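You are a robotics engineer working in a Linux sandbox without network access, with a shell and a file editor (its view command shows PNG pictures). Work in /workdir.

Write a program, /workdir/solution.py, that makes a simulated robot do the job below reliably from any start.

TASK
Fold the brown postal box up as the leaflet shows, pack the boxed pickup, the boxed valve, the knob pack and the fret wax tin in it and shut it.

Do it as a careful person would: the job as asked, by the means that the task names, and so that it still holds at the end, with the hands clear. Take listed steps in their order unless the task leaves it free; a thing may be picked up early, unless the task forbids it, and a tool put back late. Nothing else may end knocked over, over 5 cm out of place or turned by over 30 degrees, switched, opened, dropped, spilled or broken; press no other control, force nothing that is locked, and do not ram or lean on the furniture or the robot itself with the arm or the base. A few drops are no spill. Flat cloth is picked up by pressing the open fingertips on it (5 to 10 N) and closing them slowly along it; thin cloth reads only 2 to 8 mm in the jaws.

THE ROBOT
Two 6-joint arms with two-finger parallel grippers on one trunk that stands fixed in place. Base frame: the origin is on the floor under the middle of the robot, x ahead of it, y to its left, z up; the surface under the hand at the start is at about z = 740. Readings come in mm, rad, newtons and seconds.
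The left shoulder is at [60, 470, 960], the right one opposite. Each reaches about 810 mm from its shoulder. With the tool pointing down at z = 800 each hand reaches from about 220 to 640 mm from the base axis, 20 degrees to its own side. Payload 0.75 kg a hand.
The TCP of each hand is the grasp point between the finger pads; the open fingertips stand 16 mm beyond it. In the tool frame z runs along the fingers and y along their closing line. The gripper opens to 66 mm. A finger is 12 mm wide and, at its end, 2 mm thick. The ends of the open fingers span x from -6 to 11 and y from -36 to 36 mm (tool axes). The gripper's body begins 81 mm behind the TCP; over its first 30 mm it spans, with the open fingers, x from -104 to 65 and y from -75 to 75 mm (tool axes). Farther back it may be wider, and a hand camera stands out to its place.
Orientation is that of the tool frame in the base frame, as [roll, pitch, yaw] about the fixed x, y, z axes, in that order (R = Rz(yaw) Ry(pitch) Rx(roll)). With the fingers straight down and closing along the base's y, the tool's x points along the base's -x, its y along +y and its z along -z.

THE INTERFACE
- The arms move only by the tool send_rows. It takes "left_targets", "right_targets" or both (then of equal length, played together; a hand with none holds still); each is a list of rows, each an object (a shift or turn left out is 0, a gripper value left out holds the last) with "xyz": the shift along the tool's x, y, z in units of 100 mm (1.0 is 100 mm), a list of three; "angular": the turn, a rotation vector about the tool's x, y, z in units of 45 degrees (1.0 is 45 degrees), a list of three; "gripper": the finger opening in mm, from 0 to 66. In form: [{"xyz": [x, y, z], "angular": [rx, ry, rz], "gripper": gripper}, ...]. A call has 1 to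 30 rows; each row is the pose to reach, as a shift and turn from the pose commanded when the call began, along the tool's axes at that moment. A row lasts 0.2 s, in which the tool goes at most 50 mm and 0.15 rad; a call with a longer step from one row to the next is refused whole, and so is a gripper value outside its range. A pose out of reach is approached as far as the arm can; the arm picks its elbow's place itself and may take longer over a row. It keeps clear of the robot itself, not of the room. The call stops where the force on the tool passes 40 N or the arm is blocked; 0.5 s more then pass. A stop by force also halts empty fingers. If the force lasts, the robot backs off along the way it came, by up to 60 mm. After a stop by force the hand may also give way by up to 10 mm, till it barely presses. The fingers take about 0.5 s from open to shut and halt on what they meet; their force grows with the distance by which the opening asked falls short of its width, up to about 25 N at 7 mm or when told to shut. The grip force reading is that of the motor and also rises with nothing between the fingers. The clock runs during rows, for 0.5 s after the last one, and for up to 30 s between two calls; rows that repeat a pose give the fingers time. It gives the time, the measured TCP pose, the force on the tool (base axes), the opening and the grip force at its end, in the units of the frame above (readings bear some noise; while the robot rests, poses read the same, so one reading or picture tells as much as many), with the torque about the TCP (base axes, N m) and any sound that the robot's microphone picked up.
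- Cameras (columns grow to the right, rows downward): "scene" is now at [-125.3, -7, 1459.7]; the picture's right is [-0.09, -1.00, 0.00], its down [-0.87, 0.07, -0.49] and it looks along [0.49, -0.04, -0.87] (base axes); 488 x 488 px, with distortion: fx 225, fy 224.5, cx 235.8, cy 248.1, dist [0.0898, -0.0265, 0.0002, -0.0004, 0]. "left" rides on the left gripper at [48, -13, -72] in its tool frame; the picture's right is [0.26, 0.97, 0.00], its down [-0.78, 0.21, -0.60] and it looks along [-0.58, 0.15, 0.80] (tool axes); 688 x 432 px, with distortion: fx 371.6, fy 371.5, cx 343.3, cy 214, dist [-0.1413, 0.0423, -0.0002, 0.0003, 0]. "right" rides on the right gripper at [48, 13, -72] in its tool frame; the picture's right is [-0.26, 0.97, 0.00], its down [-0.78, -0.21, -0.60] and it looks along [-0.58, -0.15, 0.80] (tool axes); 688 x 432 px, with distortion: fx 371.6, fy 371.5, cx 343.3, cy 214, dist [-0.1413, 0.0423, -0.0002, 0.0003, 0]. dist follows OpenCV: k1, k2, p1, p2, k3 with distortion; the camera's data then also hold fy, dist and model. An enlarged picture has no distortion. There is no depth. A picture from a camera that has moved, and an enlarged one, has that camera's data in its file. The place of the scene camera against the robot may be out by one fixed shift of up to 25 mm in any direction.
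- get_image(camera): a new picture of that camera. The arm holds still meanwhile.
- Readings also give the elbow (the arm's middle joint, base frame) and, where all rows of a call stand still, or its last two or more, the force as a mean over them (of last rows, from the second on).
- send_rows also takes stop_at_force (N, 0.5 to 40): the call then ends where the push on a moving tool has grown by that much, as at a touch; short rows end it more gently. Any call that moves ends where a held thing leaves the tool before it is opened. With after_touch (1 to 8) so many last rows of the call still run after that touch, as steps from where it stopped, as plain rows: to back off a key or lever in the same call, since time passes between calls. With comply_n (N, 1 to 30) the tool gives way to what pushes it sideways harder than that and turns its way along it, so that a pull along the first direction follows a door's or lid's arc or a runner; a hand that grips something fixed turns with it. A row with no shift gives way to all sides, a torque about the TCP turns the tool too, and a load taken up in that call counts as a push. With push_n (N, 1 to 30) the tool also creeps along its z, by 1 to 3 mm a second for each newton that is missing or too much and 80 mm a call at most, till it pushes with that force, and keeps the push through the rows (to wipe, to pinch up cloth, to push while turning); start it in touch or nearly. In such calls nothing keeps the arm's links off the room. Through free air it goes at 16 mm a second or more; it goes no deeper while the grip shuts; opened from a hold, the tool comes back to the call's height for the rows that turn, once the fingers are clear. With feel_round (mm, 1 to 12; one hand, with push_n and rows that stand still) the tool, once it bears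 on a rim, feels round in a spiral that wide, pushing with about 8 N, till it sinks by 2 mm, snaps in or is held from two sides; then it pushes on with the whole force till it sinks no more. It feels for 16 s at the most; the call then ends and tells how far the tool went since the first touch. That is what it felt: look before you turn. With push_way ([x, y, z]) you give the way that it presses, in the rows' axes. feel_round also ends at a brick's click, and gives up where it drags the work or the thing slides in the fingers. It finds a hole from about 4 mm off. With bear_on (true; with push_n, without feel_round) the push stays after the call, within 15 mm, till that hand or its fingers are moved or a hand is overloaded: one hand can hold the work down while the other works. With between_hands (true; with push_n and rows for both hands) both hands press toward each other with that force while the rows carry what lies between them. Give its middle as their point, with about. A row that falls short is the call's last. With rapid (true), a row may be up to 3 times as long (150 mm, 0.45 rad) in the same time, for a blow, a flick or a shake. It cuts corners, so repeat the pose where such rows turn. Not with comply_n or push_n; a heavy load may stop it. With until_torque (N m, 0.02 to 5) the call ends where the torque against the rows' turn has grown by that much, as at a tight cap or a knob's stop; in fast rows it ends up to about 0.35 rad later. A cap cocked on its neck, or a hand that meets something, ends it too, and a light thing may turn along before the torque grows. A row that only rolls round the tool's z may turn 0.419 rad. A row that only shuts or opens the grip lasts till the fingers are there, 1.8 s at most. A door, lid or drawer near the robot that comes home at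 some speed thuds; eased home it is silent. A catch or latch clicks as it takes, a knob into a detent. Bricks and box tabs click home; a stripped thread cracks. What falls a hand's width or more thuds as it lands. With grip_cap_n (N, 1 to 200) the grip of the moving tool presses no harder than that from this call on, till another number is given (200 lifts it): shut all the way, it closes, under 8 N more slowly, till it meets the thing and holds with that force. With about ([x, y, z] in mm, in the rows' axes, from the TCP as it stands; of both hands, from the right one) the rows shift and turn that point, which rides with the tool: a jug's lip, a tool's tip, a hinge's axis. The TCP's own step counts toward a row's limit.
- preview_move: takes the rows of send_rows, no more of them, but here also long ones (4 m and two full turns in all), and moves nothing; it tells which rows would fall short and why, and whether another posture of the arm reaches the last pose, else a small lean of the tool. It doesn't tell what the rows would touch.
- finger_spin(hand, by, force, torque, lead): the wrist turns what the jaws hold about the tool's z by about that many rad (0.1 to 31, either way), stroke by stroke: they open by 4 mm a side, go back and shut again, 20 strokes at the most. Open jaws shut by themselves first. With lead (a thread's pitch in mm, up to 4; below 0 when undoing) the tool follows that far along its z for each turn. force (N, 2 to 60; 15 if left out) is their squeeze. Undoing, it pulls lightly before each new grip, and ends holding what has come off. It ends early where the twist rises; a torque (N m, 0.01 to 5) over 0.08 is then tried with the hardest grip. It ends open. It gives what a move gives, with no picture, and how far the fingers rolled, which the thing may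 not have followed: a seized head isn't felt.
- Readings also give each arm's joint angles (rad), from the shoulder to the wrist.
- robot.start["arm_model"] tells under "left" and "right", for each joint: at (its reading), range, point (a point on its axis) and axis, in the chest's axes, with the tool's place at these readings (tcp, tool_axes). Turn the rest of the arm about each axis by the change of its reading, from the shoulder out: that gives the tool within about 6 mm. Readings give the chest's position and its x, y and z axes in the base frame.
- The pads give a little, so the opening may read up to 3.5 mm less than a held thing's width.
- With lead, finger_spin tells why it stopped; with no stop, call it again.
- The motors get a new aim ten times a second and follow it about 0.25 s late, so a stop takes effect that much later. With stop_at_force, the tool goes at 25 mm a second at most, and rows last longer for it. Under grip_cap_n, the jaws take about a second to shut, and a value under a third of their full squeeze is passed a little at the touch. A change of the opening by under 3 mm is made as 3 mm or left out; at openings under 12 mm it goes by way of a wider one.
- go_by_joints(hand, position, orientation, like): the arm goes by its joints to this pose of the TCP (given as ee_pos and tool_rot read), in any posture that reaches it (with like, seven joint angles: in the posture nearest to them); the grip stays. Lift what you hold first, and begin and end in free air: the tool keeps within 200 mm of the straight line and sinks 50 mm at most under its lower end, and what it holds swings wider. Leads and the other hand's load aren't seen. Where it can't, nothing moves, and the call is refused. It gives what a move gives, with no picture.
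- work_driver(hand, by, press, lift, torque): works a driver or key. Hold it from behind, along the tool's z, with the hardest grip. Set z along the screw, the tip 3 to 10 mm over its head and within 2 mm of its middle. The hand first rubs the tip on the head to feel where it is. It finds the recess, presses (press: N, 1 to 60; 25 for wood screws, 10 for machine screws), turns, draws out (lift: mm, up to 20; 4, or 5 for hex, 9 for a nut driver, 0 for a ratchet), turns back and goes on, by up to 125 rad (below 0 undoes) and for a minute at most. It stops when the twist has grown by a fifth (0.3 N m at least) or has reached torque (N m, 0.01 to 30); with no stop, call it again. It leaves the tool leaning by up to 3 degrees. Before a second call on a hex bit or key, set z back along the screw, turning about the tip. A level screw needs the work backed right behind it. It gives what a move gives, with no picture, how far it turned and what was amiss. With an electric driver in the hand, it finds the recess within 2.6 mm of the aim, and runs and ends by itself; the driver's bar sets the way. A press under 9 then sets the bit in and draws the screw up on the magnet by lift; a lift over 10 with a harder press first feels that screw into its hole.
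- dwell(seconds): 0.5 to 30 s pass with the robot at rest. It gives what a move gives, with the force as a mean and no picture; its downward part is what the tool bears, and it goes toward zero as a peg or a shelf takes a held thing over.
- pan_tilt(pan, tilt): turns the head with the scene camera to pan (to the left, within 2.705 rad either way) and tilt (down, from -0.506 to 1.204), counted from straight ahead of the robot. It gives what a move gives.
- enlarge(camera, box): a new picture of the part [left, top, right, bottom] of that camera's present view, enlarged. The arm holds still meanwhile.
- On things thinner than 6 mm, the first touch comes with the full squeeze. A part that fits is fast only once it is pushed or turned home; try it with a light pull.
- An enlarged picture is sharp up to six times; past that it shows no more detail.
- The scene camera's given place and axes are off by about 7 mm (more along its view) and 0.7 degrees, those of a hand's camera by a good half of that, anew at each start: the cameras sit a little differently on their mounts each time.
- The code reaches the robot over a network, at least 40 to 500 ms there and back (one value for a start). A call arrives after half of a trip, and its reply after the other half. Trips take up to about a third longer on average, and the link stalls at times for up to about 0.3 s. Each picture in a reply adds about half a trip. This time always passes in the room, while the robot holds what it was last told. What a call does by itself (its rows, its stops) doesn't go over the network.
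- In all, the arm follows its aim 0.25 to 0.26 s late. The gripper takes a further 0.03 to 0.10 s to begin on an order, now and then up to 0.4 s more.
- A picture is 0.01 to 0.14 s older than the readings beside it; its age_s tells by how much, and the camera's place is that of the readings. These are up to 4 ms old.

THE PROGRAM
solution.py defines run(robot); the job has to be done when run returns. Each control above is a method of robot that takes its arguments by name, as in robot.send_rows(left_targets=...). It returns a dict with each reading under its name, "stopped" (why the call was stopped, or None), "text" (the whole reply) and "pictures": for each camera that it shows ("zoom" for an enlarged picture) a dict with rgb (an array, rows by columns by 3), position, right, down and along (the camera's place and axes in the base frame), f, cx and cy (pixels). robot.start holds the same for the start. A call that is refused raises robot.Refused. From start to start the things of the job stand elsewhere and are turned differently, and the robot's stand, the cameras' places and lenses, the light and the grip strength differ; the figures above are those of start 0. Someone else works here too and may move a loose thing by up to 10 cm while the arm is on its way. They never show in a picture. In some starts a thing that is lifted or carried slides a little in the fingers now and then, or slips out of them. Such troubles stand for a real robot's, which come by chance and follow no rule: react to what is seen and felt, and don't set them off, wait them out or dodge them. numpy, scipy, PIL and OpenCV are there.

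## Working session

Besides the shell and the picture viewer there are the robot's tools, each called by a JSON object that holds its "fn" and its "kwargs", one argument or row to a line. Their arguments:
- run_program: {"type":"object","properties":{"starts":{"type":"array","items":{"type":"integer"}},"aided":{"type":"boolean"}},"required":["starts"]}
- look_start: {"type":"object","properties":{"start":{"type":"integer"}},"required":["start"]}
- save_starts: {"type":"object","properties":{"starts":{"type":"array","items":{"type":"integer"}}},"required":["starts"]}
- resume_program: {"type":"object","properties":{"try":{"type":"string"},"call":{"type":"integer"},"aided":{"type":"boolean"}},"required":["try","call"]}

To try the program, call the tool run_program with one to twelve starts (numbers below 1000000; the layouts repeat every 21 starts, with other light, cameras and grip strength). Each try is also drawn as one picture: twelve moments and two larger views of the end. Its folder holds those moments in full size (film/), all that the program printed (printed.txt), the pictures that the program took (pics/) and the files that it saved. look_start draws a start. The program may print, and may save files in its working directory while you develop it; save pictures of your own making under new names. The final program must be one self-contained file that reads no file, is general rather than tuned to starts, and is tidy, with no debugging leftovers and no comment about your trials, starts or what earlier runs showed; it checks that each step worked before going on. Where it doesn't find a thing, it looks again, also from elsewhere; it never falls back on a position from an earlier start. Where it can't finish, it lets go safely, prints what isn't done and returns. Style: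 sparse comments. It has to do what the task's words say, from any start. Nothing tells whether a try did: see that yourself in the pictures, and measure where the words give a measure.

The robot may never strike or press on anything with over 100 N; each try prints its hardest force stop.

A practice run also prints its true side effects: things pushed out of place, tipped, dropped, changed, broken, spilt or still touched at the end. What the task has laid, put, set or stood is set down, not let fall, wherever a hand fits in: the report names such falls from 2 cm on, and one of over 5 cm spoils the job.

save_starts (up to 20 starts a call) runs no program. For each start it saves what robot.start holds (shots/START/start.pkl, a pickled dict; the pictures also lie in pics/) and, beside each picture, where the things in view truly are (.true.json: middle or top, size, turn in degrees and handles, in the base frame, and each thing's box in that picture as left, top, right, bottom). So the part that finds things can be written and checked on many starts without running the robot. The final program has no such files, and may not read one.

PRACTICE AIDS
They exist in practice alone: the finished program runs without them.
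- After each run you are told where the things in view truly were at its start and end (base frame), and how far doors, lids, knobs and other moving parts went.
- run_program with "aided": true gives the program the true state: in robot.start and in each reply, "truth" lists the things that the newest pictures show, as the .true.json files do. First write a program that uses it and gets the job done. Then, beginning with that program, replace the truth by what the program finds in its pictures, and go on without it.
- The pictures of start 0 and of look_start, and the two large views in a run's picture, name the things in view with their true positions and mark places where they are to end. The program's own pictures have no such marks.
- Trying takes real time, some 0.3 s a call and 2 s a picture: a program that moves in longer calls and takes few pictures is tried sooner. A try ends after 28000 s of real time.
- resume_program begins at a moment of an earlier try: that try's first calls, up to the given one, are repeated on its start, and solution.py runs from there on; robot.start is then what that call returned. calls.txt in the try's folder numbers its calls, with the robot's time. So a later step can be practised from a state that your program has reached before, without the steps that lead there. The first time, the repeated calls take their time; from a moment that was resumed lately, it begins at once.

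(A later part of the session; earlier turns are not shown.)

View /workdir/pics/ends.png

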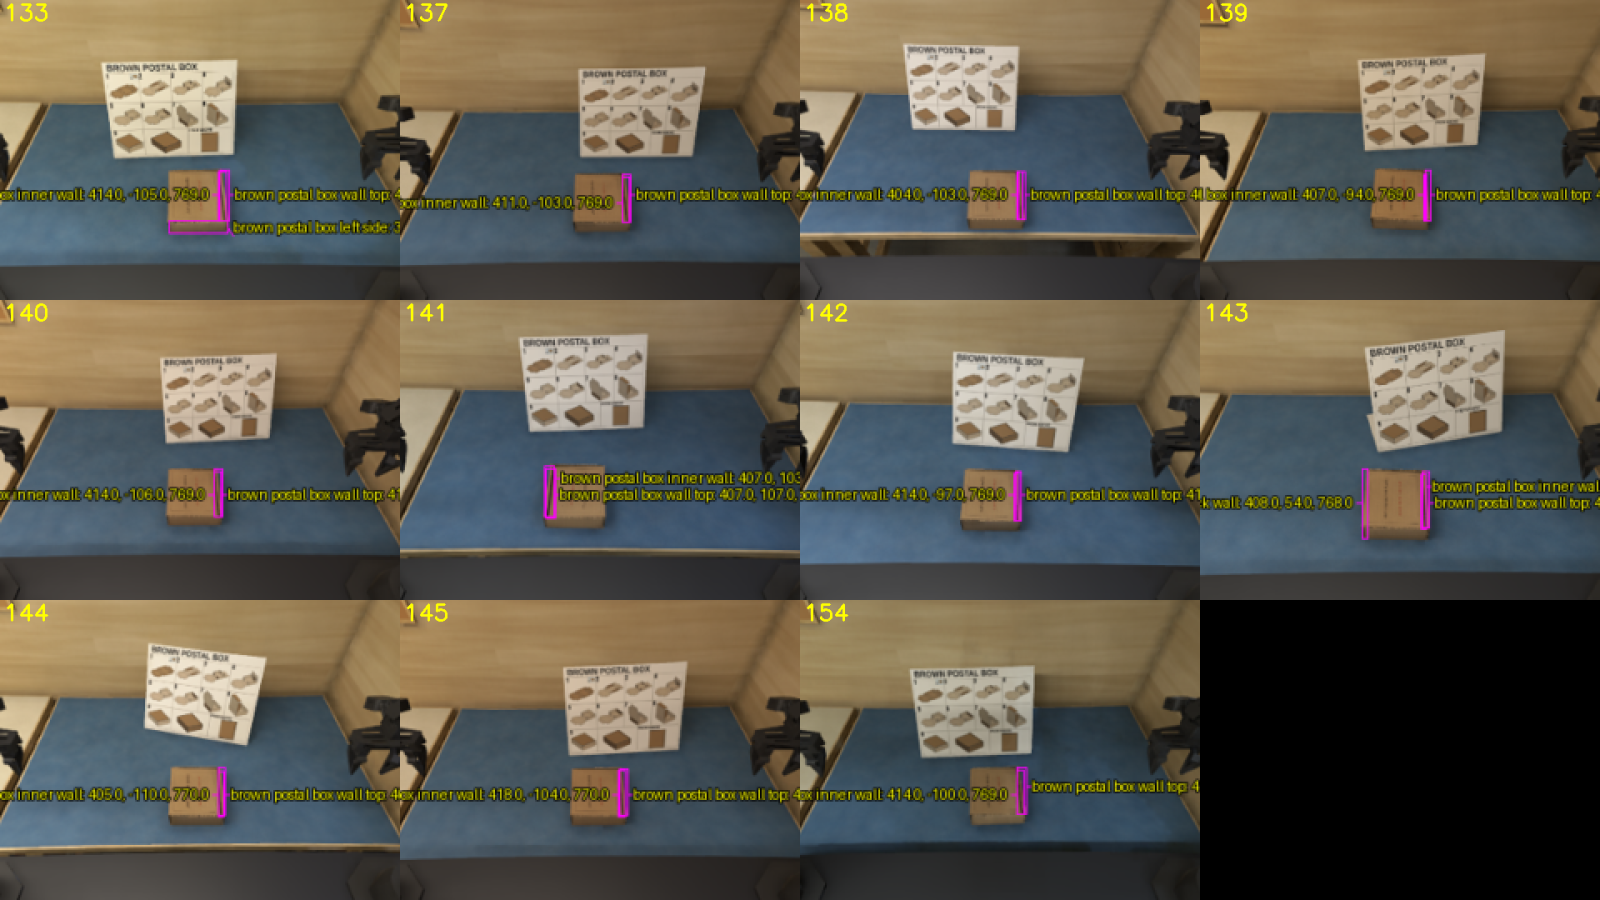

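View /workdir/pics/m.png

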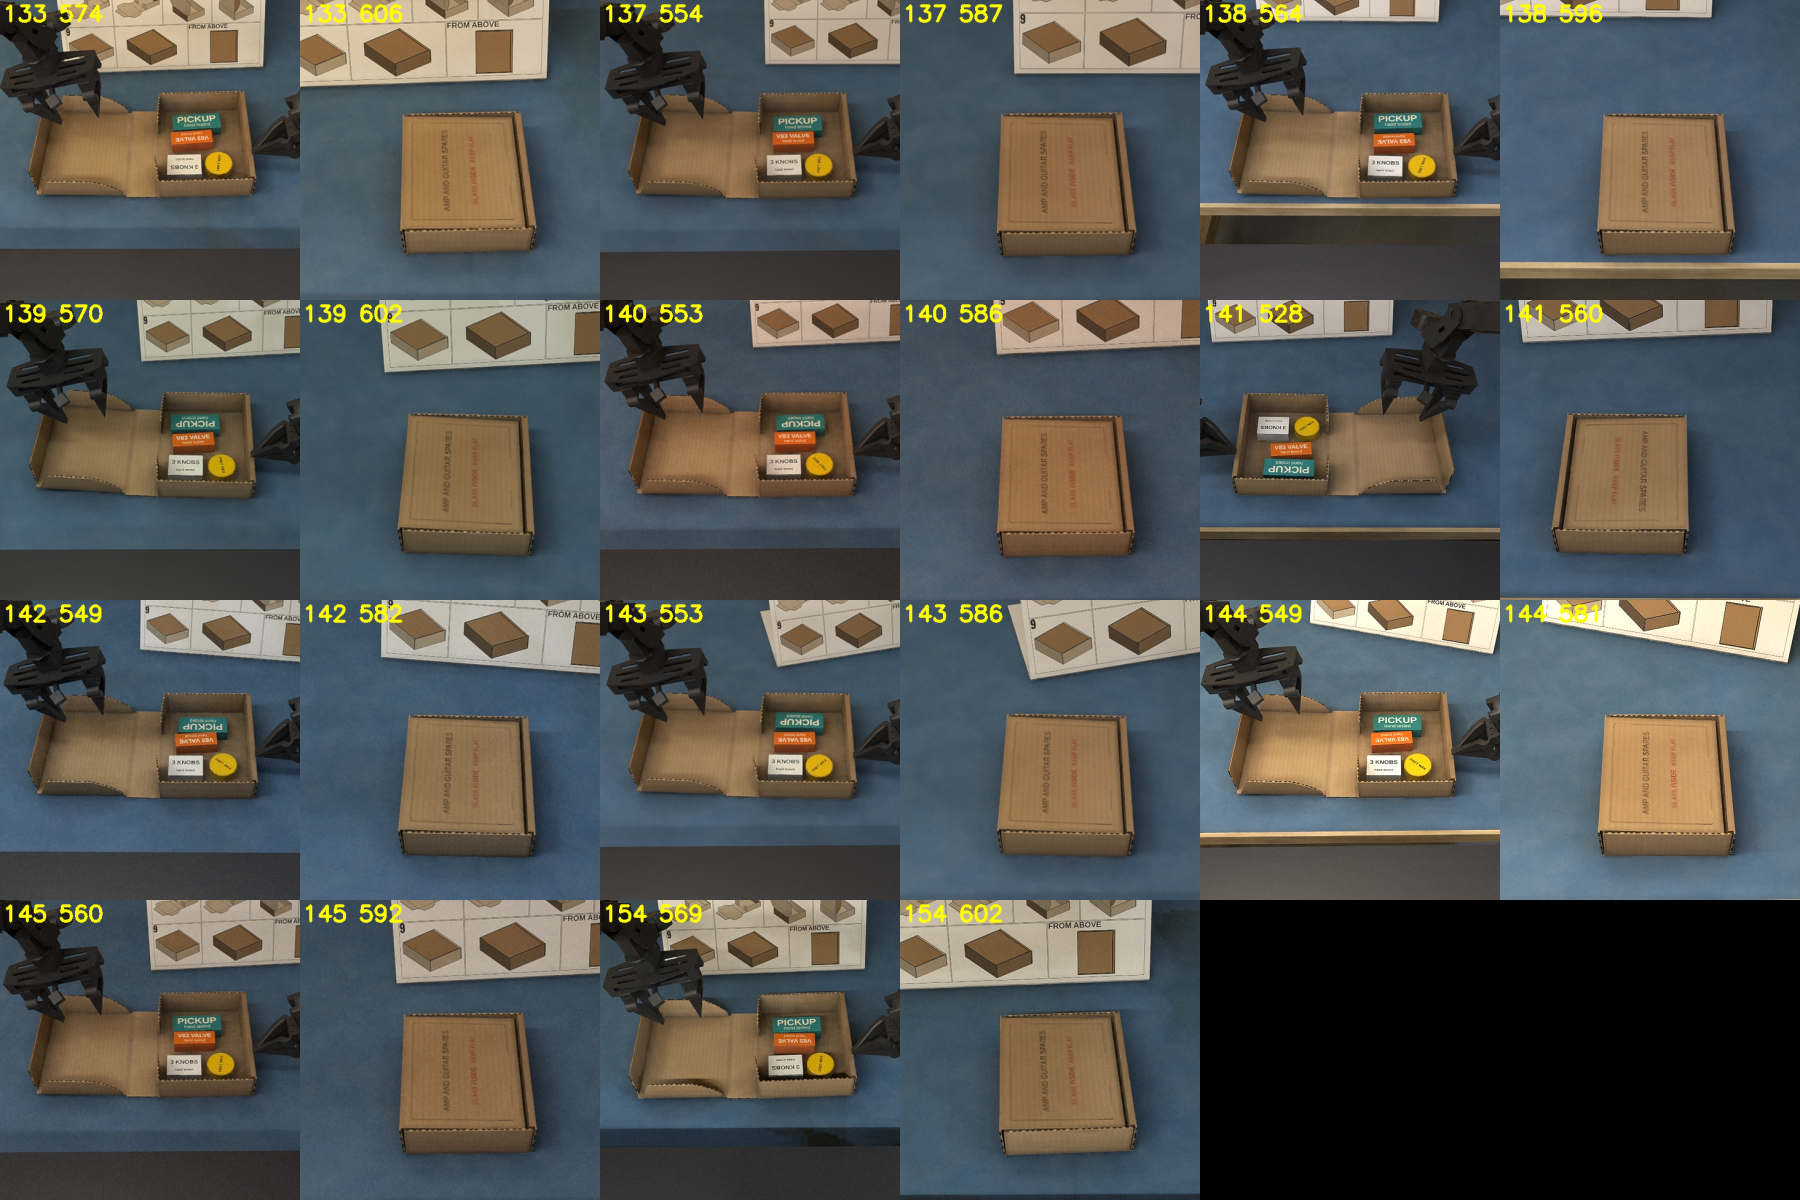

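```bash
cd /workdir; python3 - <<'E'
import re
for s in (133,137,138,139,140,141,142,143,144,145,154):
    L=[l.split() for l in open(f'runs/076_start{s}/calls.txt') if re.match(r'\d',l)]
    seq=''.join({'send_rows':'s','enlarge':'E','dwell':'D','get_image':'g'}.get(l[3],'?') for l in L)
    print(s,[(m.start(),m.group(0)) for m in re.finditer(r'DssE(?:ssssE|E)',seq)])
E
```

```text
133 [(388, 'DssEE'), (397, 'DssEE'), (406, 'DssEE')]
137 [(368, 'DssEE'), (377, 'DssEE'), (386, 'DssEE')]
138 [(367, 'DssEE'), (376, 'DssEE'), (385, 'DssEE')]
139 [(382, 'DssEE'), (391, 'DssEE'), (400, 'DssEE')]
140 [(366, 'DssEE'), (375, 'DssEE'), (384, 'DssEE')]
141 [(343, 'DssEE'), (352, 'DssEE'), (361, 'DssEE')]
142 [(364, 'DssEE'), (373, 'DssEE'), (382, 'DssEE')]
143 [(366, 'DssEE'), (375, 'DssEE'), (384, 'DssEE')]
144 [(360, 'DssEE'), (369, 'DssEE'), (378, 'DssEE')]
145 [(361, 'DssEE'), (370, 'DssEE'), (379, 'DssEE')]
154 [(380, 'DssEE'), (389, 'DssEssssE'), (402, 'DssEE')]
```

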